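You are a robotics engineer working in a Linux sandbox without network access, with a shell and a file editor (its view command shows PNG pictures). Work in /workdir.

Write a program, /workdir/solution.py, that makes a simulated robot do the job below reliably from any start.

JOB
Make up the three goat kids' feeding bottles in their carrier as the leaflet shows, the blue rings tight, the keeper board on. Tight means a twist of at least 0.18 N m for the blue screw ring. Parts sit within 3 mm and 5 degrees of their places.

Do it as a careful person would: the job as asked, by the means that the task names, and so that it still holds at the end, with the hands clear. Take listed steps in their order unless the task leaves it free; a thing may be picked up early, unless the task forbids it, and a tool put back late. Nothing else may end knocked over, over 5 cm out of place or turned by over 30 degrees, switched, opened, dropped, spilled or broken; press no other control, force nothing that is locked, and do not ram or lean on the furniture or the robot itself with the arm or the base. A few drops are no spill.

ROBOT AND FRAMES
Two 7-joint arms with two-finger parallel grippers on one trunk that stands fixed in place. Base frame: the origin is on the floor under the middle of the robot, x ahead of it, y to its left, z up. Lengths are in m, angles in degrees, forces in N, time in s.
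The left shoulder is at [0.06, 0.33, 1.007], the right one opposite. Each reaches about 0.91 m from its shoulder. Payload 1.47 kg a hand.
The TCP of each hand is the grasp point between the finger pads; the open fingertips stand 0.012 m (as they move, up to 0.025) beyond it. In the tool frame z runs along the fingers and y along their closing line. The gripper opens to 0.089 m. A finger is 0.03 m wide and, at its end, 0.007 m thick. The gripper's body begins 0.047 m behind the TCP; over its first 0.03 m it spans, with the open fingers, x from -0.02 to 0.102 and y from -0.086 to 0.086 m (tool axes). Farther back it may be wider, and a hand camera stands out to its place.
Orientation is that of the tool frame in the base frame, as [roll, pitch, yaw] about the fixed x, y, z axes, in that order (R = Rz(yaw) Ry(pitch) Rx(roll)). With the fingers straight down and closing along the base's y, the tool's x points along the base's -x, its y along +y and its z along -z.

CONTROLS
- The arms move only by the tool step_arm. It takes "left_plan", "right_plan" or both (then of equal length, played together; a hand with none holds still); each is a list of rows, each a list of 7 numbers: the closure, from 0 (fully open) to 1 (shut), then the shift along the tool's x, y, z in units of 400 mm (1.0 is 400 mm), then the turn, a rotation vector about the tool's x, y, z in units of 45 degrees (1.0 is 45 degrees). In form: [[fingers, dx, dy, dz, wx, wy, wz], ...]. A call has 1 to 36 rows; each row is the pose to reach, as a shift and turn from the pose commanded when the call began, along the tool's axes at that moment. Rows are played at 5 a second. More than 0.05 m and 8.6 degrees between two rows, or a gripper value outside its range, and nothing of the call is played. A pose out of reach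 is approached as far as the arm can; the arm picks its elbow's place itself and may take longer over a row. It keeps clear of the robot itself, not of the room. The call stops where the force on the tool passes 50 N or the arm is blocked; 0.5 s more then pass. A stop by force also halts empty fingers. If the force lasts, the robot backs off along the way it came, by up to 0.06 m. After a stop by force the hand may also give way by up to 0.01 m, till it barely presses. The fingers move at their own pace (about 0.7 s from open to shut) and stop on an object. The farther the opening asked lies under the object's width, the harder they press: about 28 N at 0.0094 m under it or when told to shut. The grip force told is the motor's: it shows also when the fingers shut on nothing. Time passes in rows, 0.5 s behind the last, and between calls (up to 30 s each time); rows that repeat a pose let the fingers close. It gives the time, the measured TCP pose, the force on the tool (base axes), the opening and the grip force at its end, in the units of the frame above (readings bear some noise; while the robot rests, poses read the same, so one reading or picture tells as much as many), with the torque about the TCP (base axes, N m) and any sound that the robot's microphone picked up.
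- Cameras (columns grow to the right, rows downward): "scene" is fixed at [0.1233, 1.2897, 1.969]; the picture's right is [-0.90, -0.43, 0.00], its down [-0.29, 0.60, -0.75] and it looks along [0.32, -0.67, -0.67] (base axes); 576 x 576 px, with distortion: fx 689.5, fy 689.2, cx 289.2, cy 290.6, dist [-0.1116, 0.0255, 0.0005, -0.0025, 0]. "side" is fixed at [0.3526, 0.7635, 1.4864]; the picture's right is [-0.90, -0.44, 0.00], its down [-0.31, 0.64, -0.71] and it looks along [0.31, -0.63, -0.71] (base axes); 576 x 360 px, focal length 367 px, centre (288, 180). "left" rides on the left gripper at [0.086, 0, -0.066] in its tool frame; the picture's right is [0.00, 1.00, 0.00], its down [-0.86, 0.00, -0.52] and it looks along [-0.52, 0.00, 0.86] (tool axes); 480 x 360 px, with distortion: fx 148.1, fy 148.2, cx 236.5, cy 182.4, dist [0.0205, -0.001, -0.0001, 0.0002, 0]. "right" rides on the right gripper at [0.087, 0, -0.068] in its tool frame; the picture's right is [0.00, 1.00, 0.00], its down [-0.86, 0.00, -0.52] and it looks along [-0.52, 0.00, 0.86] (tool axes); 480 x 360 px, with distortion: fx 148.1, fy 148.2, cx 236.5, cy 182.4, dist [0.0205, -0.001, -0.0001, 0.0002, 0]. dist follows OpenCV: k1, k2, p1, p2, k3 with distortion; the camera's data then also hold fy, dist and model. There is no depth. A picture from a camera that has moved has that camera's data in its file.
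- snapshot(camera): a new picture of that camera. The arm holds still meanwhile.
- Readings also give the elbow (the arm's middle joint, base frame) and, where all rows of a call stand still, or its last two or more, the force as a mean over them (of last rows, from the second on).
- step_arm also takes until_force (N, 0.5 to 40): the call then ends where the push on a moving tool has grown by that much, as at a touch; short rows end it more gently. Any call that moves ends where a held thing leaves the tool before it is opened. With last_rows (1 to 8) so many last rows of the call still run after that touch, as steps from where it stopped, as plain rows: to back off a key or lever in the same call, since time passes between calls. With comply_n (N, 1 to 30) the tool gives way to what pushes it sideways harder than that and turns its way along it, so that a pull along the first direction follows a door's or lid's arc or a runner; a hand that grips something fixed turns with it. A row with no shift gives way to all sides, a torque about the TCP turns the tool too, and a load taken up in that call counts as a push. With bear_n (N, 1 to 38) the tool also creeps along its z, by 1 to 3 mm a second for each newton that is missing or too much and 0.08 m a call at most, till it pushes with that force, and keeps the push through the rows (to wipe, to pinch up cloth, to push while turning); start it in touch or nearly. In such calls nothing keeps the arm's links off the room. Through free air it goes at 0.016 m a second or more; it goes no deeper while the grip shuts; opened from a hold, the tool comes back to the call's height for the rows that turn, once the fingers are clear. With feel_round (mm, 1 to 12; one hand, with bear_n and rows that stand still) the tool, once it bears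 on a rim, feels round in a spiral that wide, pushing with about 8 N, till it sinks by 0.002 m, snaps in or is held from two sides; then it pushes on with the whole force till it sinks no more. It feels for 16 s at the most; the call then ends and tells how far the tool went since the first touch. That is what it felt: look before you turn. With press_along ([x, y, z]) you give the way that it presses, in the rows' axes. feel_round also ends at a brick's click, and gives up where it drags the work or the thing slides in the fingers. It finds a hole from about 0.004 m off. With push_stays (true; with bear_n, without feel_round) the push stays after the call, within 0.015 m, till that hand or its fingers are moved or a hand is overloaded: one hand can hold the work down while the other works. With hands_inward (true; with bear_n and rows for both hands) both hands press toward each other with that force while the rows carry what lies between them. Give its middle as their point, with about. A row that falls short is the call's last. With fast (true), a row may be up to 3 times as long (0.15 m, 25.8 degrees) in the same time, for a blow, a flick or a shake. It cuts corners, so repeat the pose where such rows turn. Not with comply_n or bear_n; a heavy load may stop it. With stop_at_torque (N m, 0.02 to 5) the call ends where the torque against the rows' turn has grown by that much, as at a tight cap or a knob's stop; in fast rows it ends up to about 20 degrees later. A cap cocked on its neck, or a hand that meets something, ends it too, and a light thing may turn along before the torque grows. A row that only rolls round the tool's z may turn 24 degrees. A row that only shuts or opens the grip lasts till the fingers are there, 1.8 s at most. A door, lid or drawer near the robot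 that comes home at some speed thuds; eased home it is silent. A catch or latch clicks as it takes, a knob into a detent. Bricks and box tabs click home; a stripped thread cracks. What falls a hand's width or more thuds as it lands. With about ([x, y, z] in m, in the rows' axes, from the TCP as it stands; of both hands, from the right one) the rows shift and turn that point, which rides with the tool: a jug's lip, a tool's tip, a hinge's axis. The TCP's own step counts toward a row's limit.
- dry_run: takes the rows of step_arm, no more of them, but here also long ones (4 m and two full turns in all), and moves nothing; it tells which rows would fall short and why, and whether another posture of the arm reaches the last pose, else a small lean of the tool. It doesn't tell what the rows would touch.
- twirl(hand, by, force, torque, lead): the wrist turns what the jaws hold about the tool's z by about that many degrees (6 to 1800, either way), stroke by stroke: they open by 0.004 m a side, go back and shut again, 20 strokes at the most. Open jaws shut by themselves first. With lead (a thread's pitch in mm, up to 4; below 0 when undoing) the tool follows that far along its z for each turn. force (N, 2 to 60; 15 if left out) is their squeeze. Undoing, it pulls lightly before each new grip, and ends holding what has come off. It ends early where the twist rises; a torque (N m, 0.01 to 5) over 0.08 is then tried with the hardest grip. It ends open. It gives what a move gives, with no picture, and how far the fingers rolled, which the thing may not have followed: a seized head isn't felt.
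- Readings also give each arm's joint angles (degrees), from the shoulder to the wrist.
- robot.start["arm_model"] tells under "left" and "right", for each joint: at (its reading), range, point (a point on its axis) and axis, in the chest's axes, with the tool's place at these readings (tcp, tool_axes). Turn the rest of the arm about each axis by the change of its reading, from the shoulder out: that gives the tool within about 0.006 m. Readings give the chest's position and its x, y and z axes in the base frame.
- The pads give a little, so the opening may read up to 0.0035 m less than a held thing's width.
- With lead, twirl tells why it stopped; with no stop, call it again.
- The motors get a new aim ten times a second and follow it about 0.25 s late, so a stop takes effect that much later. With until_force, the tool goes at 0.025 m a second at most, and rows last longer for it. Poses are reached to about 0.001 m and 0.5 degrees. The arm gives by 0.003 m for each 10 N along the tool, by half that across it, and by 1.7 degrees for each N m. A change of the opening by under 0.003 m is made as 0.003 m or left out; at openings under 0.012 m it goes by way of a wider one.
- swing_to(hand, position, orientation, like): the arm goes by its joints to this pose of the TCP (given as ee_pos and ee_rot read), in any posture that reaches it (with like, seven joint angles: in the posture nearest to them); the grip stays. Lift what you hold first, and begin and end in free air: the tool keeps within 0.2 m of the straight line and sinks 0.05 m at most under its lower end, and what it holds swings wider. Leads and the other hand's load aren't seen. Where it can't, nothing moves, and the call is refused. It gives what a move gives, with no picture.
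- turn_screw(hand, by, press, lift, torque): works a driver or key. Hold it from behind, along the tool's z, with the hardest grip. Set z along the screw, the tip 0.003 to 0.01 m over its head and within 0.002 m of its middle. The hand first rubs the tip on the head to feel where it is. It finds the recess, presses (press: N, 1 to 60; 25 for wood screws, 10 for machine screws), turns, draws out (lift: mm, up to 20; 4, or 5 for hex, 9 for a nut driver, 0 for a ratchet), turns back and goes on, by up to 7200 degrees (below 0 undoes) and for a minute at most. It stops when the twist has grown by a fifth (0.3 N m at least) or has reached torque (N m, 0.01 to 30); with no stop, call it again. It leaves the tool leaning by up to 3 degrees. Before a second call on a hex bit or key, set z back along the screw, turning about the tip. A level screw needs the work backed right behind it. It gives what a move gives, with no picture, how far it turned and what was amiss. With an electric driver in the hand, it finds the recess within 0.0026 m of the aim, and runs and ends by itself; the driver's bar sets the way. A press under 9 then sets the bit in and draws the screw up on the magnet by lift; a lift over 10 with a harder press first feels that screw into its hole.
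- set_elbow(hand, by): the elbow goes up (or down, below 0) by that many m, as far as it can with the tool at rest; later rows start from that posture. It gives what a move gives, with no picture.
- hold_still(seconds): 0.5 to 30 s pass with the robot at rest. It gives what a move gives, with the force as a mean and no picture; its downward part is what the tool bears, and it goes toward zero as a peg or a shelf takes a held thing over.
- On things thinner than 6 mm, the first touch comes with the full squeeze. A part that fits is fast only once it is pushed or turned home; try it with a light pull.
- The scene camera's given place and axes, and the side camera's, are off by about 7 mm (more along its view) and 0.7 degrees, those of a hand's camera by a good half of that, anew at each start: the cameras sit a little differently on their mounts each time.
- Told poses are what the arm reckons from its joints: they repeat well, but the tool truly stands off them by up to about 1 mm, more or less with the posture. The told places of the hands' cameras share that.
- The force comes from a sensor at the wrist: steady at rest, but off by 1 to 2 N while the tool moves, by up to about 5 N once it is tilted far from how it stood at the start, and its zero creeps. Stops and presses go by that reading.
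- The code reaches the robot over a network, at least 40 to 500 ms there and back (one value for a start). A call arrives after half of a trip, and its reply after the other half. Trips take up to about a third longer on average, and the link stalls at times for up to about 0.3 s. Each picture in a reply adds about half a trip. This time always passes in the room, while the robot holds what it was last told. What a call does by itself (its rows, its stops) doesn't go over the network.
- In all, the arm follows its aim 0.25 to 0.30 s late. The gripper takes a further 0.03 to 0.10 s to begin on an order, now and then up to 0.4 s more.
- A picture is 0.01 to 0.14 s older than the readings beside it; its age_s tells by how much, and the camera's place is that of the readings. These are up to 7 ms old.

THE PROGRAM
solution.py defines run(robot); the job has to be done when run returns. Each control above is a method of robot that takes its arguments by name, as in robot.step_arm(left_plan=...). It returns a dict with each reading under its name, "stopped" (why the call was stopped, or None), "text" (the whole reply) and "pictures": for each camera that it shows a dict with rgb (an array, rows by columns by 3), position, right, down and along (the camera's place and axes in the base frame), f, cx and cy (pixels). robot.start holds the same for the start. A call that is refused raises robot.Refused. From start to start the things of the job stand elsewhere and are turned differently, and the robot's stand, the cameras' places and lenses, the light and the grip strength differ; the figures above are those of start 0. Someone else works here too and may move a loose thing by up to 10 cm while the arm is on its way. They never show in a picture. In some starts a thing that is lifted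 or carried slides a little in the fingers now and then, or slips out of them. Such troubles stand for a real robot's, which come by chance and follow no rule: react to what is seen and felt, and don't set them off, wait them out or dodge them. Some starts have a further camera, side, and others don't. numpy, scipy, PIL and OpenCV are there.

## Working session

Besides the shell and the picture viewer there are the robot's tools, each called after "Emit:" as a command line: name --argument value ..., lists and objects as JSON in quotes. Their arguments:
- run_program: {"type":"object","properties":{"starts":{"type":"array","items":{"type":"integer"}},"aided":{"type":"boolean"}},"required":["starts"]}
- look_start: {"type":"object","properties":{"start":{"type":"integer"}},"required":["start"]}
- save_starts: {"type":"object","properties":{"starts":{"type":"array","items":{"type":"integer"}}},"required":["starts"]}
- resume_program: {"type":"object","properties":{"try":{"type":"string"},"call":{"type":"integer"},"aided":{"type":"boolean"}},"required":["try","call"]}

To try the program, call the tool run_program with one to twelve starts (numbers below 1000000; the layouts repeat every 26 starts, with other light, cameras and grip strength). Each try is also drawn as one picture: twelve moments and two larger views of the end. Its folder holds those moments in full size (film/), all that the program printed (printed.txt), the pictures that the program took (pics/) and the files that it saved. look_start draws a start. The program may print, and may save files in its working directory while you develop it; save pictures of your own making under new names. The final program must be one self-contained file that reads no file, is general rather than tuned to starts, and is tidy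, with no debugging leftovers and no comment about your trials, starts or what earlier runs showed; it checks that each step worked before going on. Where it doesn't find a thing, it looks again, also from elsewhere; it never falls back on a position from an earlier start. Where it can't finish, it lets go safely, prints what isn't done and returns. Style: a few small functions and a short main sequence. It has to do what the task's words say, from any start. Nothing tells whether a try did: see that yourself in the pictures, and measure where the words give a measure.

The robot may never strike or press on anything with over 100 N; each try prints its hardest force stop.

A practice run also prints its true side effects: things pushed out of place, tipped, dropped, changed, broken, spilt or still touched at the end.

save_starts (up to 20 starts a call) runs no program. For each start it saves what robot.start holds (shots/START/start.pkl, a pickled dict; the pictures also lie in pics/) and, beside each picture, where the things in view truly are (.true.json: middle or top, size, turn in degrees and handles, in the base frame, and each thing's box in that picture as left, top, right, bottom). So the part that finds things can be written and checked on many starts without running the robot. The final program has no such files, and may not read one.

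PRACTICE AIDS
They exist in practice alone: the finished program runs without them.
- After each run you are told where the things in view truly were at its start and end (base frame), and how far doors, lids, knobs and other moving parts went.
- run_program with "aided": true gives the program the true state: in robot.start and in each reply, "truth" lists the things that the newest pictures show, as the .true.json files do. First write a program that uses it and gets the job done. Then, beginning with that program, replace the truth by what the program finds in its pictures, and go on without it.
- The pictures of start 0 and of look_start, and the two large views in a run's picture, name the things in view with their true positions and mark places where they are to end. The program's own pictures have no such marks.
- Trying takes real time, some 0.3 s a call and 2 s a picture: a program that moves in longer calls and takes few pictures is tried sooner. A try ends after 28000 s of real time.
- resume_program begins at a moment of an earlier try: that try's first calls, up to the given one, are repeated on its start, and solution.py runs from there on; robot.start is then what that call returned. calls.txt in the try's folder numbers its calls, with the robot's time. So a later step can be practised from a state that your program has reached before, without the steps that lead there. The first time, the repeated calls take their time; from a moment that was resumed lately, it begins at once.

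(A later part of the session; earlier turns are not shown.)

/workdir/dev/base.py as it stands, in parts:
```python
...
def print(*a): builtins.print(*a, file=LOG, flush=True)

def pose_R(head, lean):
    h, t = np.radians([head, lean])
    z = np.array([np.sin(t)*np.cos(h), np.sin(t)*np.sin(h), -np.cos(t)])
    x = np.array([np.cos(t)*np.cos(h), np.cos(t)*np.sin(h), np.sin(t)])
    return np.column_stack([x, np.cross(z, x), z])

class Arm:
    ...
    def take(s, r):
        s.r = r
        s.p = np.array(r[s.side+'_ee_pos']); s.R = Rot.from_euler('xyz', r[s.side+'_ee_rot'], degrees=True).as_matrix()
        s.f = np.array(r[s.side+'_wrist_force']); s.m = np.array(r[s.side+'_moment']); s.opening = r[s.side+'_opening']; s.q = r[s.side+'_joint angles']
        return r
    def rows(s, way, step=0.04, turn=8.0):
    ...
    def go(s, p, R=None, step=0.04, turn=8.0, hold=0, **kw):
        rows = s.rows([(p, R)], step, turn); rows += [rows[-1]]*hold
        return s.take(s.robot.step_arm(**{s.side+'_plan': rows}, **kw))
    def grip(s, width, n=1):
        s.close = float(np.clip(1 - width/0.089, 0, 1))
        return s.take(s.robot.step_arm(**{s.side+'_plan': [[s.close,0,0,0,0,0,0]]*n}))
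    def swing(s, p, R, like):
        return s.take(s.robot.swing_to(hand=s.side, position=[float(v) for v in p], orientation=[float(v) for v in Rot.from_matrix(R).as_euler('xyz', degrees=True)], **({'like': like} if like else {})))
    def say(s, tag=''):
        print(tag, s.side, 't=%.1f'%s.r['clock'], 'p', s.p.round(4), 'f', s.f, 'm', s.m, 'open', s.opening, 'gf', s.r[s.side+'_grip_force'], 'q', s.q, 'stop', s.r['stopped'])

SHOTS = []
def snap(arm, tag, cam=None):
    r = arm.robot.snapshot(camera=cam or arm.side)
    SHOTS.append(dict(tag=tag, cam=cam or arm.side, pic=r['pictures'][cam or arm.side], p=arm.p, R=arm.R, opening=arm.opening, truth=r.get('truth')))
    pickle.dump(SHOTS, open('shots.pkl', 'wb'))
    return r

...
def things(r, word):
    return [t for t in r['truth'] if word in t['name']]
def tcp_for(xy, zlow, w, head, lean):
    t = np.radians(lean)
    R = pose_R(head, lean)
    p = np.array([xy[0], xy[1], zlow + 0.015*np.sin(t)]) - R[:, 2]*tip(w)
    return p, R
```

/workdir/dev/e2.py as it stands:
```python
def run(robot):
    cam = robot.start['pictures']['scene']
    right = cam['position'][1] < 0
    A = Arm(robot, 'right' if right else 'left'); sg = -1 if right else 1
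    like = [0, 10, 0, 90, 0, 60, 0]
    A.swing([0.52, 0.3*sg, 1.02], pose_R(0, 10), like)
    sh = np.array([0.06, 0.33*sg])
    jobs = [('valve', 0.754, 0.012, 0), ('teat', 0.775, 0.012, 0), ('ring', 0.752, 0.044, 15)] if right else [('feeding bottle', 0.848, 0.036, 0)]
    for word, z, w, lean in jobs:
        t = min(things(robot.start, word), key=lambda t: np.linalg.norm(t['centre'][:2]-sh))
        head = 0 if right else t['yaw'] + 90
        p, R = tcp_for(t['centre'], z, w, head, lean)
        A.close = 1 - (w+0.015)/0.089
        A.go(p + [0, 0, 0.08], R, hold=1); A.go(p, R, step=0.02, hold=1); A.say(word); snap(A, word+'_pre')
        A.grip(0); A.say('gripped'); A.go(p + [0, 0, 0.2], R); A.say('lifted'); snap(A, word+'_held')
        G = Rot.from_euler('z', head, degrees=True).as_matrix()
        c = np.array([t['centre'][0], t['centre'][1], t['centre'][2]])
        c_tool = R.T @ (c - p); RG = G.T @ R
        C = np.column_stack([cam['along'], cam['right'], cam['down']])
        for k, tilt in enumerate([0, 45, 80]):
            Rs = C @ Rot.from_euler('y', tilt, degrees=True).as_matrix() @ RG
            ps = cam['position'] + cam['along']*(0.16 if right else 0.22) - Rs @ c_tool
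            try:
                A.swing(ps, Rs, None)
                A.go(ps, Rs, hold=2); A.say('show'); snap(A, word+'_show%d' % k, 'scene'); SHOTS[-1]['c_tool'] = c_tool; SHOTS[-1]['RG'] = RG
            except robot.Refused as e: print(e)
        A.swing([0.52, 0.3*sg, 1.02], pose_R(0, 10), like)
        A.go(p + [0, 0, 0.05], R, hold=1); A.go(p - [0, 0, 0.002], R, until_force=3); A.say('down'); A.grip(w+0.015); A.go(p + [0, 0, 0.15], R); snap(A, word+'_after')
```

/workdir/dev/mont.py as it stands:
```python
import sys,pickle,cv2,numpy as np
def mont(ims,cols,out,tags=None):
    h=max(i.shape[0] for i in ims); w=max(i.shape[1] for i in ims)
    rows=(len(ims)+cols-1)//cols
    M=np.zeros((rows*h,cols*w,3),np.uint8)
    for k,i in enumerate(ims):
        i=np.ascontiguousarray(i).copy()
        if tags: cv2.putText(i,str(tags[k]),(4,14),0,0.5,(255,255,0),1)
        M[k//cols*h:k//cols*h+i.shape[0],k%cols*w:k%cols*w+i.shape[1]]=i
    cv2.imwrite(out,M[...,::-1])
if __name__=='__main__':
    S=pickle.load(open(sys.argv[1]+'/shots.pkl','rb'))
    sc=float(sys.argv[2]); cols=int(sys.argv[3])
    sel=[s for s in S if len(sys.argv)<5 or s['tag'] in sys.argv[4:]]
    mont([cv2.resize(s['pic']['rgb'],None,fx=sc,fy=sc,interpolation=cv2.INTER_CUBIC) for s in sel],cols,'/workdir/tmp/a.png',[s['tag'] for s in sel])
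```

```bash
cd /workdir; grep -h -E "no way|gripped|refus|nothing" runs/006*/log.txt | cut -c1-150; python3 - <<'E'
import pickle,cv2,sys,glob; sys.path.insert(0,'dev')
from mont import mont
S=[s for f in sorted(glob.glob('runs/006*/shots.pkl')) for s in pickle.load(open(f,'rb')) if 'show' in s['tag']]
mont([s['pic']['rgb'][88:488,88:488] for s in S],3,'tmp/a.png',[s['tag'] for s in S])
E
```

```text
gripped right t=9.2 p [ 0.5706 -0.133   0.787 ] f [-0.7 -2.7 13.6] m [-0.12  0.17  0.02] open 0.0 gf 23.1 q [14.7, 28.8, 7.0, 109.8, -5.5, 41.7, 25.0]
it found no way there; nothing moved
gripped right t=39.7 p [ 0.6827 -0.2239  0.8   ] f [0.3 0.2 0.1] m [-0.02  0.03  0.  ] open 0.0088 gf 27.9 q [6.3, 42.1, 4.5, 84.6, -3.8, 53.5, 11.9] 
it found no way there; nothing moved
it found no way there; nothing moved
it found no way there; nothing moved
gripped right t=60.0 p [ 0.7391 -0.0801  0.7786] f [ 0.1  0.2 -0.1] m [-0.01  0.01  0.04] open 0.0435 gf 28.0 q [20.2, 54.0, 1.7, 71.8, -10.4, 40.7, 2
it found no way there; nothing moved
it found no way there; nothing moved
gripped left t=9.8 p [0.5879 0.3808 0.8728] f [ 0.3 -0.2  0. ] m [0.01 0.01 0.01] open 0.0352 gf 27.7 q [-2.0, 17.4, -3.8, 110.9, 1.4, 51.7, 8.8] stop
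it found no way there; nothing moved
it found no way there; nothing moved
it found no way there; nothing moved
```

View /workdir/tmp/a.png

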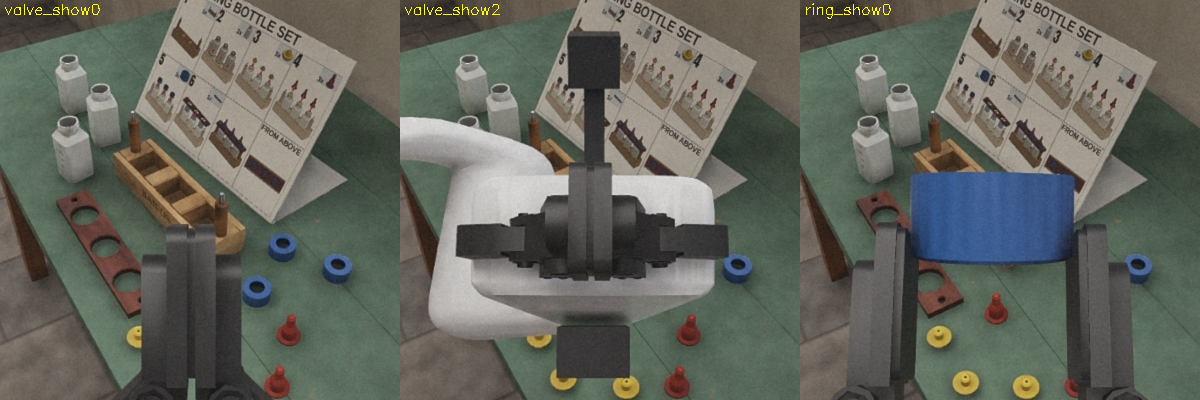

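```bash
cd /workdir; python3 - <<'E'
import pickle
S=pickle.load(open('runs/006_start3/shots.pkl','rb'))
print([t['centre'] for t in S[0]['truth'] if 'valve' in t['name']], S[0]['tag'])
s=open('dev/e2.py').read()
a=s.index("            Rs = C @"); b=s.index("        A.swing([0.52, 0.3*sg, 1.02], pose_R(0, 10), like)\n        A.go")
s=s[:a]+"""            for roll, flip in [(r, f) for f in (0, 180) for r in (0, 45, -45, 90, -90, 135, -135)]:
                Rs = C @ Rot.from_euler('x', roll, degrees=True).as_matrix() @ Rot.from_euler('y', tilt, degrees=True).as_matrix() @ Rot.from_euler('z', flip, degrees=True).as_matrix() @ RG
                ps = cam['position'] + cam['along']*(0.16 if right else 0.25) - Rs @ c_tool
                try:
                    A.swing(ps, Rs, None)
                    A.go(ps, Rs, hold=2); A.say('show'); snap(A, word+'_show%d' % k, 'scene'); SHOTS[-1]['c_tool'] = c_tool; SHOTS[-1]['RG'] = RG
                    break
                except robot.Refused as e: pass
"""+s[b:]
open('dev/e2.py','w').write(s)
E
cat dev/base.py dev/e2.py > solution.py; head -8 runs/006_start3/log.txt | cut -c1-130;  cat runs/006_start3/calls.txt | head -8 | cut -c1-200
```

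```text
[[0.556, -0.063, 0.751], [0.557, -0.149, 0.751], [0.621, -0.193, 0.751]] valve_pre
valve right t=7.6 p [ 0.569  -0.1324  0.7871] f [-1.9 -1.9 13.4] m [-0.34  0.22  0.01] open 0.0279 gf 1.5 q [14.9, 28.7, 6.9, 110.
gripped right t=9.2 p [ 0.5706 -0.133   0.787 ] f [-0.7 -2.7 13.6] m [-0.12  0.17  0.02] open 0.0 gf 23.1 q [14.7, 28.8, 7.0, 109.
lifted right t=10.9 p [ 0.563  -0.1319  0.9704] f [ 0.  -0.2 -0.4] m [0.02 0.   0.  ] open 0.0 gf 22.8 q [13.7, 13.7, 8.6, 99.4, -
show right t=15.7 p [ 0.4234 -0.4528  1.3457] f [ 3.1  2.7 -0.6] m [ 0.3  -0.41  0.16] open 0.0 gf 22.7 q [2.0, -16.8, -46.7, 134.
it found no way there; nothing moved
show right t=23.0 p [ 0.4403 -0.4228  1.3439] f [2.4 4.  1.7] m [ 0.51 -0.38 -0.14] open 0.0 gf 22.8 q [83.7, 25.6, -82.8, 120.7, 
down right t=31.6 p [ 0.5667 -0.132   0.7873] f [ 0.2 -0.1  0.6] m [0.01 0.01 0.01] open 0.0 gf 22.4 q [14.1, 28.3, 7.7, 110.8, -5
teat right t=38.1 p [ 0.6825 -0.224   0.7997] f [ 0.4  0.1 -0.1] m [-0.01  0.06  0.01] open 0.0269 gf 0.0 q [6.3, 42.2, 4.5, 84.7,
1 3.6 s swing_to
2 5.9 s step_arm
3 7.6 s step_arm
4 7.8 s snapshot
5 9.2 s step_arm
6 10.9 s step_arm
7 11.1 s snapshot
8 14.4 s swing_to
```

Emit:
run_program --starts '[3,9]' --aided true

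```text
start 3: the program ran to its end; ended at 101 s after 111 calls; force stops 0; side effects: none; picture: runs/007_start3/film.png
truly, at the start (base frame, m): wooden bottle carrier middle [0.729, 0.147, 0.807], turned -85.0 degrees; square feeding bottle middle [0.617, 0.328, 0.799], turned -79.0 degrees; yellow flow valve middle [0.556, -0.063, 0.751], turned -68.0 degrees; red rubber teat middle [0.649, -0.064, 0.764], turned -100.0 degrees; square feeding bottle middle [0.697, 0.531, 0.799], turned -89.0 degrees; yellow flow valve middle [0.567, -0.132, 0.751], turned -82.0 degrees; red rubber teat middle [0.745, -0.164, 0.764], turned -108.0 degrees; square feeding bottle middle [0.708, 0.397, 0.799], turned -98.0 degrees; yellow flow valve middle [0.621, -0.193, 0.751], turned -117.0 degrees; red rubber teat middle [0.683, -0.224, 0.764], turned -77.0 degrees; dark keeper board middle [0.586, 0.122, 0.746], turned -89.0 degrees; blue screw ring middle [0.745, -0.079, 0.751], turned 28.0 degrees; blue screw ring middle [0.832, -0.025, 0.751], turned 34.0 degrees; blue screw ring middle [0.88, -0.106, 0.751], turned 23.0 degrees
truly, at the end (base frame, m): wooden bottle carrier middle [0.729, 0.147, 0.807], turned -85.0 degrees; square feeding bottle middle [0.617, 0.328, 0.799], turned -79.0 degrees; yellow flow valve middle [0.556, -0.063, 0.751], turned -68.0 degrees; red rubber teat middle [0.649, -0.064, 0.764], turned -100.0 degrees; square feeding bottle middle [0.697, 0.531, 0.799], turned -89.0 degrees; yellow flow valve middle [0.53, -0.203, 0.751], turned -80.0 degrees; red rubber teat middle [0.745, -0.164, 0.764], turned -108.0 degrees; square feeding bottle middle [0.708, 0.397, 0.799], turned -98.0 degrees; yellow flow valve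 middle [0.621, -0.193, 0.751], turned -117.0 degrees; red rubber teat middle [0.683, -0.224, 0.764], turned -76.0 degrees; dark keeper board middle [0.586, 0.122, 0.746], turned -89.0 degrees; blue screw ring middle [0.746, -0.079, 0.751], turned 29.0 degrees; blue screw ring middle [0.832, -0.025, 0.751], turned 34.0 degrees; blue screw ring middle [0.88, -0.106, 0.751], turned 23.0 degrees; bottle leaflet middle [0.92, 0.254, 0.873], turned -83.0 degrees

start 9: the program ran to its end; ended at 41 s after 45 calls; force stops 0; side effects: none; picture: runs/007_start9/film.png
truly, at the start (base frame, m): wooden bottle carrier middle [0.73, 0.18, 0.807], turned -82.0 degrees; square feeding bottle middle [0.588, 0.381, 0.799], turned -75.0 degrees; yellow flow valve middle [0.605, -0.044, 0.751], turned -83.0 degrees; red rubber teat middle [0.706, -0.076, 0.764], turned -113.0 degrees; square feeding bottle middle [0.583, 0.481, 0.799], turned -98.0 degrees; yellow flow valve middle [0.543, -0.15, 0.751], turned -89.0 degrees; red rubber teat middle [0.719, -0.148, 0.764], turned -94.0 degrees; square feeding bottle middle [0.693, 0.405, 0.799], turned -59.0 degrees; yellow flow valve middle [0.67, -0.237, 0.751], turned -75.0 degrees; red rubber teat middle [0.646, -0.116, 0.764], turned -96.0 degrees; dark keeper board middle [0.614, 0.187, 0.746], turned -91.0 degrees; blue screw ring middle [0.768, -0.037, 0.751], turned -3.0 degrees; blue screw ring middle [0.793, -0.123, 0.751], turned 27.0 degrees; blue screw ring middle [0.795, -0.212, 0.751], turned 28.0 degrees
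truly, at the end (base frame, m): wooden bottle carrier middle [0.73, 0.18, 0.807], turned -82.0 degrees; square feeding bottle middle [0.587, 0.381, 0.799], turned -75.0 degrees; yellow flow valve middle [0.605, -0.044, 0.751], turned -83.0 degrees; red rubber teat middle [0.706, -0.076, 0.764], turned -113.0 degrees; square feeding bottle middle [0.583, 0.481, 0.799], turned -98.0 degrees; yellow flow valve middle [0.543, -0.15, 0.751], turned -89.0 degrees; red rubber teat middle [0.719, -0.148, 0.764], turned -94.0 degrees; square feeding bottle middle [0.693, 0.405, 0.799], turned -59.0 degrees; yellow flow valve middle [0.67, -0.237, 0.751], turned -75.0 degrees; red rubber teat middle [0.646, -0.116, 0.764], turned -96.0 degrees; dark keeper board middle [0.614, 0.187, 0.746], turned -91.0 degrees; blue screw ring middle [0.768, -0.037, 0.751], turned -3.0 degrees; blue screw ring middle [0.793, -0.123, 0.751], turned 27.0 degrees; blue screw ring middle [0.795, -0.212, 0.751], turned 28.0 degrees
```

```bash
cd /workdir; grep -h -E "no way|gripped|refus|nothing" runs/007*/log.txt | cut -c1-120; python3 - <<'E'
import pickle,cv2,sys,glob; sys.path.insert(0,'dev')
from mont import mont
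S=[s for f in sorted(glob.glob('runs/007*/shots.pkl')) for s in pickle.load(open(f,'rb')) if 'show' in s['tag']]
mont([s['pic']['rgb'][88:488,88:488] for s in S],3,'tmp/a.png',[s['tag'] for s in S])
E
```

```text
gripped right t=9.2 p [ 0.5666 -0.1327  0.7789] f [0.3 0.1 0.1] m [-0.01  0.04  0.  ] open 0.0 gf 23.0 q [15.3, 29.2, 6.
gripped right t=44.3 p [ 0.6828 -0.2237  0.8006] f [ 0.4 -0.2  0.2] m [0.02 0.05 0.  ] open 0.0088 gf 28.1 q [6.0, 42.1,
gripped right t=74.3 p [ 0.739  -0.0794  0.7785] f [-0.3 -0.6 -0.2] m [ 0.08 -0.05  0.07] open 0.0435 gf 28.0 q [20.7, 5
gripped left t=9.8 p [0.5886 0.3808 0.8722] f [ 0.2 -0.2  0.1] m [0.02 0.01 0.  ] open 0.0352 gf 27.7 q [-2.0, 17.4, -3.
```

View /workdir/tmp/a.png

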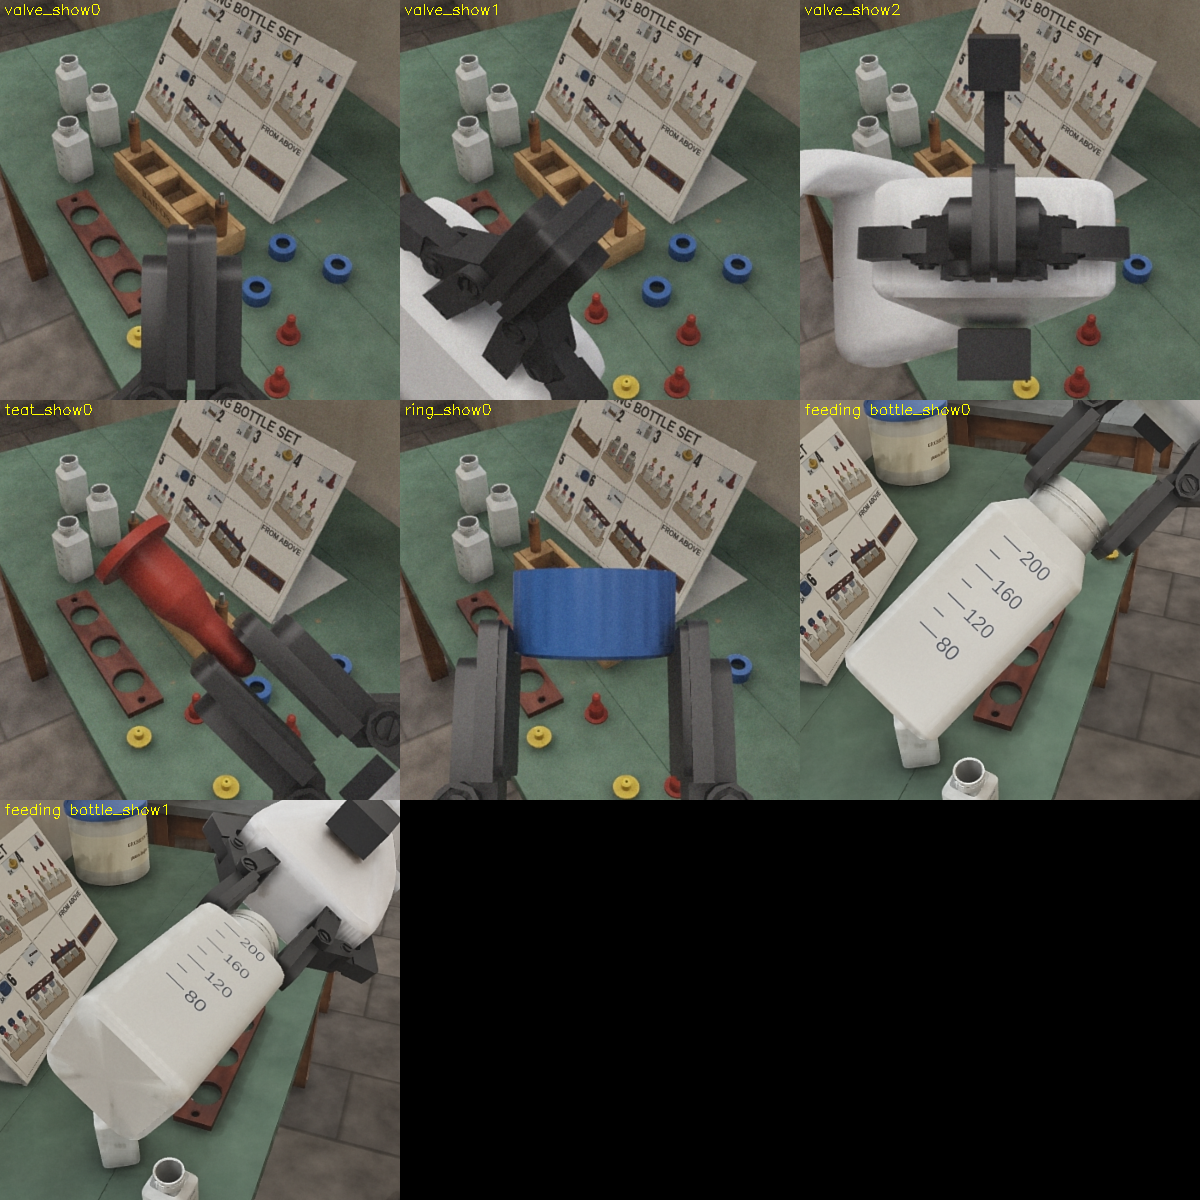

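```bash
cd /workdir; python3 - <<'E'
s=open('dev/e2.py').read()
s=s.replace("[('valve', 0.754, 0.012, 0), ('teat', 0.775, 0.012, 0), ('ring', 0.752, 0.044, 15)]","[('valve', 0.756, 0.012, 0), ('teat', 0.775, 0.012, 0), ('ring', 0.752, 0.044, 15)]")
s=s.replace("A.go(p + [0, 0, 0.08], R, hold=1); A.go(p","A.go(p + [0, 0, 0.04], R, hold=1); t = min(things(snap(A, 'x'), word), key=lambda u: np.linalg.norm(np.subtract(u['centre'], t['centre']))); p, R = tcp_for(t['centre'], z, w, head, lean); A.go(p + [0, 0, 0.03], R, hold=1); A.go(p")
s=s.replace("[0, 45, 80]","[0, 30, 75]").replace("(0.16 if right else 0.25)","((0.16 if k == 0 else 0.2) if right else 0.25)")
s=s.replace("A.swing(ps, Rs, None)","A.swing(ps, Rs, None) if k == 0 else A.go(ps, Rs)")
s=s.replace("for f in (0, 180) for r in (0, 45, -45, 90, -90, 135, -135)]:","for f in (0, 180) for r in (0, 45, -45, 90, -90, 135, -135)] if k == 0 else [(roll, flip)]:")
open('dev/e2.py','w').write(s)
E
cat dev/base.py dev/e2.py > solution.py
```

```text
(no output)
```

Emit:
run_program --starts '[22]' --aided true

```text
start 22: the program crashed; ended at 27 s after 19 calls; force stops 0; side effects: pw valve is still touched; picture: runs/008_start22/film.png
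truly, at the start (base frame, m): wooden bottle carrier middle [0.729, 0.139, 0.807], turned -68.0 degrees; square feeding bottle middle [0.683, 0.345, 0.799], turned -88.0 degrees; yellow flow valve middle [0.586, -0.054, 0.751], turned -106.0 degrees; red rubber teat middle [0.652, -0.073, 0.764], turned -82.0 degrees; square feeding bottle middle [0.596, 0.453, 0.799], turned -63.0 degrees; yellow flow valve middle [0.553, -0.144, 0.751], turned -116.0 degrees; red rubber teat middle [0.666, -0.132, 0.764], turned -75.0 degrees; square feeding bottle middle [0.731, 0.452, 0.799], turned -58.0 degrees; yellow flow valve middle [0.592, -0.239, 0.751], turned -100.0 degrees; red rubber teat middle [0.687, -0.214, 0.764], turned -120.0 degrees; dark keeper board middle [0.589, 0.177, 0.746], turned -89.0 degrees; blue screw ring middle [0.747, -0.083, 0.751], turned -16.0 degrees; blue screw ring middle [0.858, -0.081, 0.751], turned 29.0 degrees; blue screw ring middle [0.781, -0.168, 0.751], turned -26.0 degrees
truly, at the end (base frame, m): wooden bottle carrier middle [0.729, 0.139, 0.807], turned -68.0 degrees; square feeding bottle middle [0.683, 0.345, 0.799], turned -88.0 degrees; yellow flow valve middle [0.586, -0.054, 0.751], turned -106.0 degrees; red rubber teat middle [0.652, -0.073, 0.764], turned -82.0 degrees; square feeding bottle middle [0.596, 0.453, 0.799], turned -63.0 degrees; yellow flow valve middle [0.437, -0.296, 1.425], turned 172.0 degrees; red rubber teat middle [0.666, -0.132, 0.764], turned -75.0 degrees; square feeding bottle middle [0.731, 0.452, 0.799], turned -58.0 degrees; yellow flow valve middle [0.592, -0.239, 0.751], turned -100.0 degrees; red rubber teat middle [0.687, -0.214, 0.764], turned -120.0 degrees; dark keeper board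 middle [0.589, 0.177, 0.746], turned -89.0 degrees; blue screw ring middle [0.747, -0.083, 0.751], turned -16.0 degrees; blue screw ring middle [0.858, -0.081, 0.751], turned 29.0 degrees; blue screw ring middle [0.781, -0.168, 0.751], turned -26.0 degrees
Traceback (most recent call last):
  File "solution.py", line 91, in run
    A.swing([0.52, 0.3*sg, 1.02], pose_R(0, 10), like)
    ~~~~~~~^^^^^^^^^^^^^^^^^^^^^^^^^^^^^^^^^^^^^^^^^^^
  File "solution.py", line 42, in swing
    return s.take(s.robot.swing_to(hand=s.side, position=[float(v) for v in p], orientation=[float(v) for v in Rot.from_matrix(R).as_euler('xyz', degrees=True)], **({'like': like} if like else {})))
                  ~~~~~~~~~~~~~~~~^^^^^^^^^^^^^^^^^^^^^^^^^^^^^^^^^^^^^^^^^^^^^^^^^^^^^^^^^^^^^^^^^^^^^^^^^^^^^^^^^^^^^^^^^^^^^^^^^^^^^^^^^^^^^^^^^^^^^^^^^^^^^^^^^^^^^^^^^^^^^^^^^^^^^^^^^^^^^^^^^^^
Refused: it found no way there; nothing moved
```

```bash
cd /workdir; grep -h -E "no way|gripped|refus|nothing" runs/008*/log.txt | cut -c1-120; python3 - <<'E'
import pickle,cv2,sys,glob; sys.path.insert(0,'dev')
from mont import mont
S=[s for f in sorted(glob.glob('runs/008*/shots.pkl')) for s in pickle.load(open(f,'rb')) if 'show' in s['tag']]
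mont([s['pic']['rgb'][138:438,138:438] for s in S],5,'tmp/a.png',[s['tag'] for s in S])
E
```

```text
gripped right t=11.1 p [ 0.553  -0.1444  0.781 ] f [0. 0. 0.] m [0.   0.01 0.  ] open 0.0139 gf 27.7 q [13.0, 26.4, 7.9,
```

View /workdir/tmp/a.png

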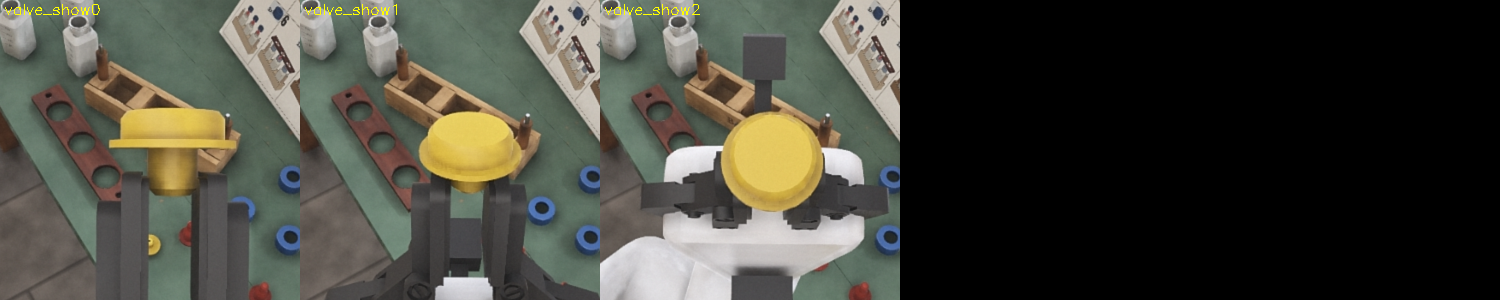

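```bash
cd /workdir; cat > dev/prof.py <<'E'
import pickle,cv2,sys,numpy as np; sys.path.insert(0,'dev')
from mont import mont
def proj(pic,P):
    d=P-pic['position']; x=d@pic['right']/(d@pic['along']); y=d@pic['down']/(d@pic['along'])
    k1,k2,p1,p2,k3=pic.get('dist',np.zeros(5)); r=x*x+y*y; g=1+k1*r+k2*r*r
    return np.stack([pic['cx']+pic['f']*(x*g+2*p1*x*y+p2*(r+2*x*x)),pic['cy']+pic.get('fy',pic['f'])*(y*g+p1*(r+2*y*y)+2*p2*x*y)],-1)
if __name__=='__main__':
  out=[]
  for run,tag,hw,hh,k in [('008_start22','valve_show0',30,35,10),('007_start3','teat_show0',30,35,10),('007_start3','ring_show0',30,35,10),('007_start9','feeding bottle_show0',60,70,5)]:
    s=[s for s in pickle.load(open(f'runs/{run}/shots.pkl','rb')) if s['tag']==tag][0]
    G=s['R']@s['RG'].T; c=s['p']+s['R']@s['c_tool']
    u,v=np.meshgrid(np.arange(-hw*k,hw*k)/k/1000,-np.arange(-hh*k,hh*k)/k/1000)
    m=proj(s['pic'],c+u[...,None]*-G[:,1]+v[...,None]*G[:,2]).astype(np.float32)
    im=cv2.remap(s['pic']['rgb'],m[...,0],m[...,1],cv2.INTER_CUBIC)
    im[::50,::5]=255; im[::5,::50]=255
    out.append(im)
  mont(out,2,'tmp/a.png')
E
python3 dev/prof.py
```

```text
(no output)
```

View /workdir/tmp/a.png

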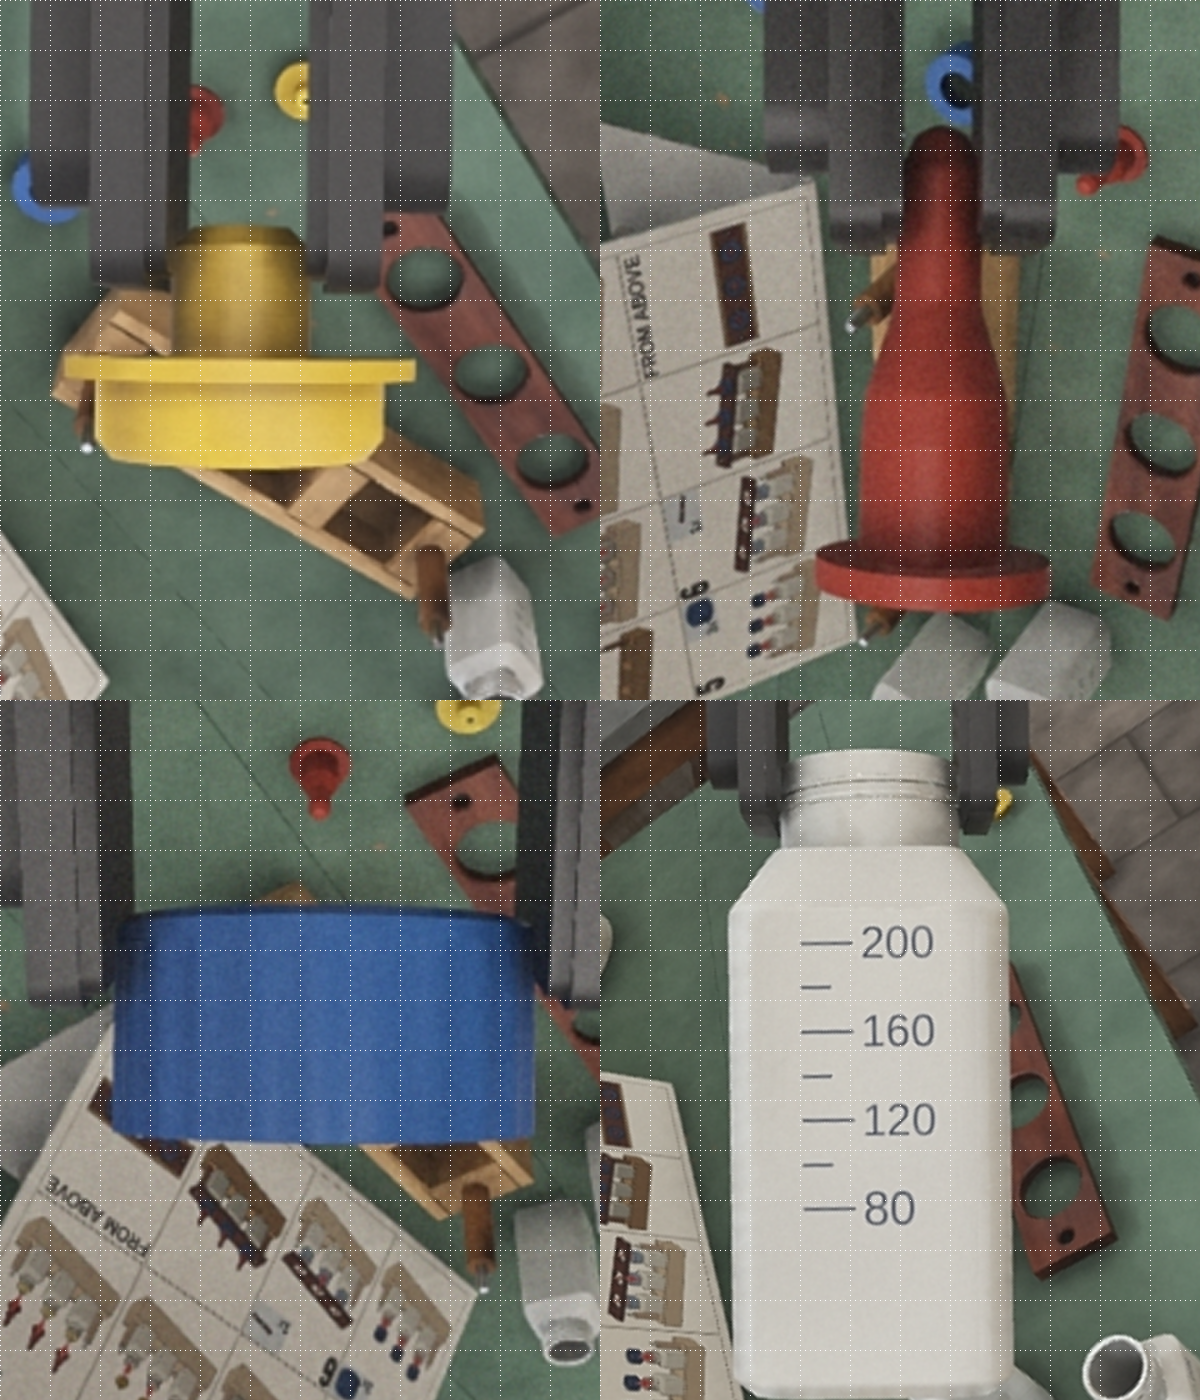

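```bash
cd /workdir
cat > dev/e3.py <<'E'
SH = {'left': np.array([0.06, 0.33, 1.007]), 'right': np.array([0.06, -0.33, 1.007])}
UP = np.array([0, 0, 1.0])
def margin(side, p, R):
    P = p - 0.247*R[:, 2] - SH[side]; a = P @ R[:, 2]; b = np.linalg.norm(P - a*R[:, 2])
    return 0.649 - np.hypot(a, b - 0.076)
def radial(side, xy): return np.degrees(np.arctan2(xy[1]-SH[side][1], xy[0]-SH[side][0]))
def hv(h): return np.array([np.cos(np.radians(h)), np.sin(np.radians(h)), 0])
def grasp(xy, zlow, w, head, lean, back=0.005):
    p, R = tcp_for(xy, zlow, w, head, lean)
    return p + hv(head)*back*(lean > 5), R
def near(A, word, xy):
    return min(things(snap(A, word), word), key=lambda u: np.linalg.norm(np.subtract(u['centre'][:2], xy[:2])))
def travel(A, p, R, z=0.99):
    way = [([*A.p[:2], max(z, A.p[2])], None), ([*p[:2], max(z, p[2])], R), (p, R)]
    A.take(A.robot.step_arm(**{A.side+'_plan': A.rows(way)}))
    A.go(p, R, hold=1)
def pick(A, word, xy, zlow, w, head, lean, squeeze=0, back=0.005, z=0.99):
    A.close = 1 - (w+0.016)/0.089
    for _ in range(2):
        p, R = grasp(xy, zlow, w, head, lean, back)
        travel(A, p + UP*0.045, R, z); z = 0
        t = near(A, word, xy); moved = np.linalg.norm(np.subtract(t['centre'][:2], xy[:2])); xy = t['centre']
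        if moved < 0.003: break
        print('MOVED', word, moved)
    p, R = grasp(xy, zlow, w, head, lean, back)
    A.go(p, R, step=0.02, hold=1); A.go(p, R); A.grip(squeeze); A.say('grip '+word)
    off = A.R.T @ (np.array(xy) - A.p)
    A.go(p + UP*0.03, R, hold=1); t2 = near(A, word, xy); print('  inhand change', (A.R.T @ (np.array(t2['centre']) - A.p) - off).round(4), t2['tilt'], t2['yaw'], t['yaw'])
    return off, t
def put(A, word, off, c, head, lean, w, z=0.99, over=0.02, force=4):
    R = pose_R(head, lean); p = np.array(c) - R @ off
    travel(A, p + UP*over, R, z)
    t = near(A, word, c); print('  above', np.subtract(t['centre'], c).round(4), t['tilt'], t['yaw'], 'margin %.3f' % margin(A.side, A.p, A.R))
    A.go(p - UP*0.008, R, until_force=force); A.say('  down'); print('  short by %.4f' % (A.p[2] - p[2]))
    if w is not None:
        A.grip(w + 0.008); A.go(A.p + UP*0.04, R, hold=1); t = near(A, word, c); print('  placed', t['centre'], np.subtract(t['centre'], c).round(4), t['tilt'], t['yaw'])
def park(A):
    travel(A, np.array([0.5, 0.42 if A.side == 'left' else -0.36, 1.0]), pose_R(0, 20), 0.95)
def carrier(A):
    t = things(snap(A, 'carrier'), 'carrier')[0]; print('carrier', t['centre'], t['yaw'])
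    return [np.array(t['centre']) + hv(t['yaw'])*0.082*k for k in (1, 0, -1)], t['yaw'] + 90
SPEC = dict(valve=(0.7515, 0.014, 0, 0.751), teat=(0.746, 0.022, 0.019, 0.764), ring=(0.749, 0.044, 0, 0.751))
def fetch(L, Rt, word, xy, spot):
    zlow, w, sq, zc = SPEC[word]
    if margin('left', *grasp(xy, zlow, w, radial('left', xy), 20)) < 0.015:
        park(L)
        h = radial('right', xy)
        lean = next((t for t in (20, 25, 30, 35, 40, 45) if margin('right', *grasp(xy, zlow, w, h, t)) > 0.01), 45)
        off, t = pick(Rt, word, xy, zlow, w, h, lean, sq, z=0.88)
        put(Rt, word, off, [*spot, zc], radial('right', spot), lean, w, z=0.87, over=0.01); park(Rt); xy = [*spot, zc]
    return pick(L, word, xy, zlow, w, radial('left', xy), 20, sq)
def run(robot):
    L, Rt = Arm(robot, 'left'), Arm(robot, 'right'); like = [0, 10, 0, 90, 0, 60, 0]
    L.swing([0.52, 0.30, 1.02], pose_R(0, 20), like); Rt.swing([0.5, -0.36, 1.0], pose_R(0, 20), like)
    S = robot.start
    pockets, n = carrier(L)
    for t, c in zip(sorted(things(S, 'feeding'), key=lambda t: t['centre'][1]), pockets):
        d = n - (t['yaw'] + 90); hp = (radial('left', t['centre']) + radial('left', c) - d)/2
        off, t = pick(L, 'feeding', t['centre'], 0.842, 0.036, hp, 20)
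        put(L, 'feeding', off, [*c[:2], 0.807], hp + d, 20, 0.036, z=1.02, over=0.06)
    top = near(L, 'feeding', pockets[2])['foot_top_z'][1]; print('top', top)
    order = lambda w: sorted(things(S, w), key=lambda t: np.linalg.norm(t['centre'][:2] - SH['left'][:2]))
    spot = order('valve')[0]['centre'][:2]
    for word, zc in (('valve', top + 0.0035), ('teat', top + 0.0263)):
        for t, c in zip(order(word), pockets[::-1]):
            off, t = fetch(L, Rt, word, t['centre'], spot)
            b = near(L, 'feeding', c)['centre']
            put(L, word, off, [*b[:2], zc], radial('left', c), 20, SPEC[word][1])
    snap(L, 'RINGS')
    for t, c in list(zip(order('ring'), pockets[::-1]))[:1]:
        off, t = fetch(L, Rt, 'ring', t['centre'], spot)
        b = near(L, 'feeding', c)['centre']
        put(L, 'ring', off, [*b[:2], top - 0.002], radial('left', c), 20, None, z=1.0, over=0.07)
    snap(L, 'end'); snap(L, 'end', 'scene'); print(off, b)
E
cat dev/base.py dev/e3.py > solution.py
```

```text
(no output)
```

Emit:
run_program --starts '[9]' --aided true

```text
start 9: the program ran to its end; ended at 333 s after 218 calls; force stops 0; side effects: pw teat ring is still touched; picture: runs/009_start9/film.png
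truly, at the start (base frame, m): wooden bottle carrier middle [0.73, 0.18, 0.807], turned -82.0 degrees; square feeding bottle middle [0.588, 0.381, 0.799], turned -75.0 degrees; yellow flow valve middle [0.605, -0.044, 0.751], turned -83.0 degrees; red rubber teat middle [0.706, -0.076, 0.764], turned -113.0 degrees; square feeding bottle middle [0.583, 0.481, 0.799], turned -98.0 degrees; yellow flow valve middle [0.543, -0.15, 0.751], turned -89.0 degrees; red rubber teat middle [0.719, -0.148, 0.764], turned -94.0 degrees; square feeding bottle middle [0.693, 0.405, 0.799], turned -59.0 degrees; yellow flow valve middle [0.67, -0.237, 0.751], turned -75.0 degrees; red rubber teat middle [0.646, -0.116, 0.764], turned -96.0 degrees; dark keeper board middle [0.614, 0.187, 0.746], turned -91.0 degrees; blue screw ring middle [0.768, -0.037, 0.751], turned -3.0 degrees; blue screw ring middle [0.793, -0.123, 0.751], turned 27.0 degrees; blue screw ring middle [0.795, -0.212, 0.751], turned 28.0 degrees
truly, at the end (base frame, m): wooden bottle carrier middle [0.73, 0.18, 0.807], turned -82.0 degrees; square feeding bottle middle [0.742, 0.097, 0.814], turned -83.0 degrees; yellow flow valve middle [0.72, 0.264, 0.877], turned -55.0 degrees; red rubber teat middle [0.731, 0.18, 0.899], turned -94.0 degrees; square feeding bottle middle [0.72, 0.264, 0.814], turned -82.0 degrees; yellow flow valve middle [0.73, 0.18, 0.876], turned -56.0 degrees; red rubber teat middle [0.742, 0.097, 0.899], turned -67.0 degrees; square feeding bottle middle [0.73, 0.18, 0.814], turned -82.0 degrees; yellow flow valve middle [0.742, 0.097, 0.876], turned -40.0 degrees; red rubber teat middle [0.72, 0.264, 0.899], turned -64.0 degrees; dark keeper board middle [0.614, 0.187, 0.746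], turned -91.0 degrees; blue screw ring middle [0.72, 0.264, 0.876], turned 31.0 degrees; blue screw ring middle [0.793, -0.123, 0.751], turned 27.0 degrees; blue screw ring middle [0.795, -0.212, 0.751], turned 28.0 degrees; bottle leaflet middle [1.006, 0.148, 0.873], turned -83.0 degrees
```

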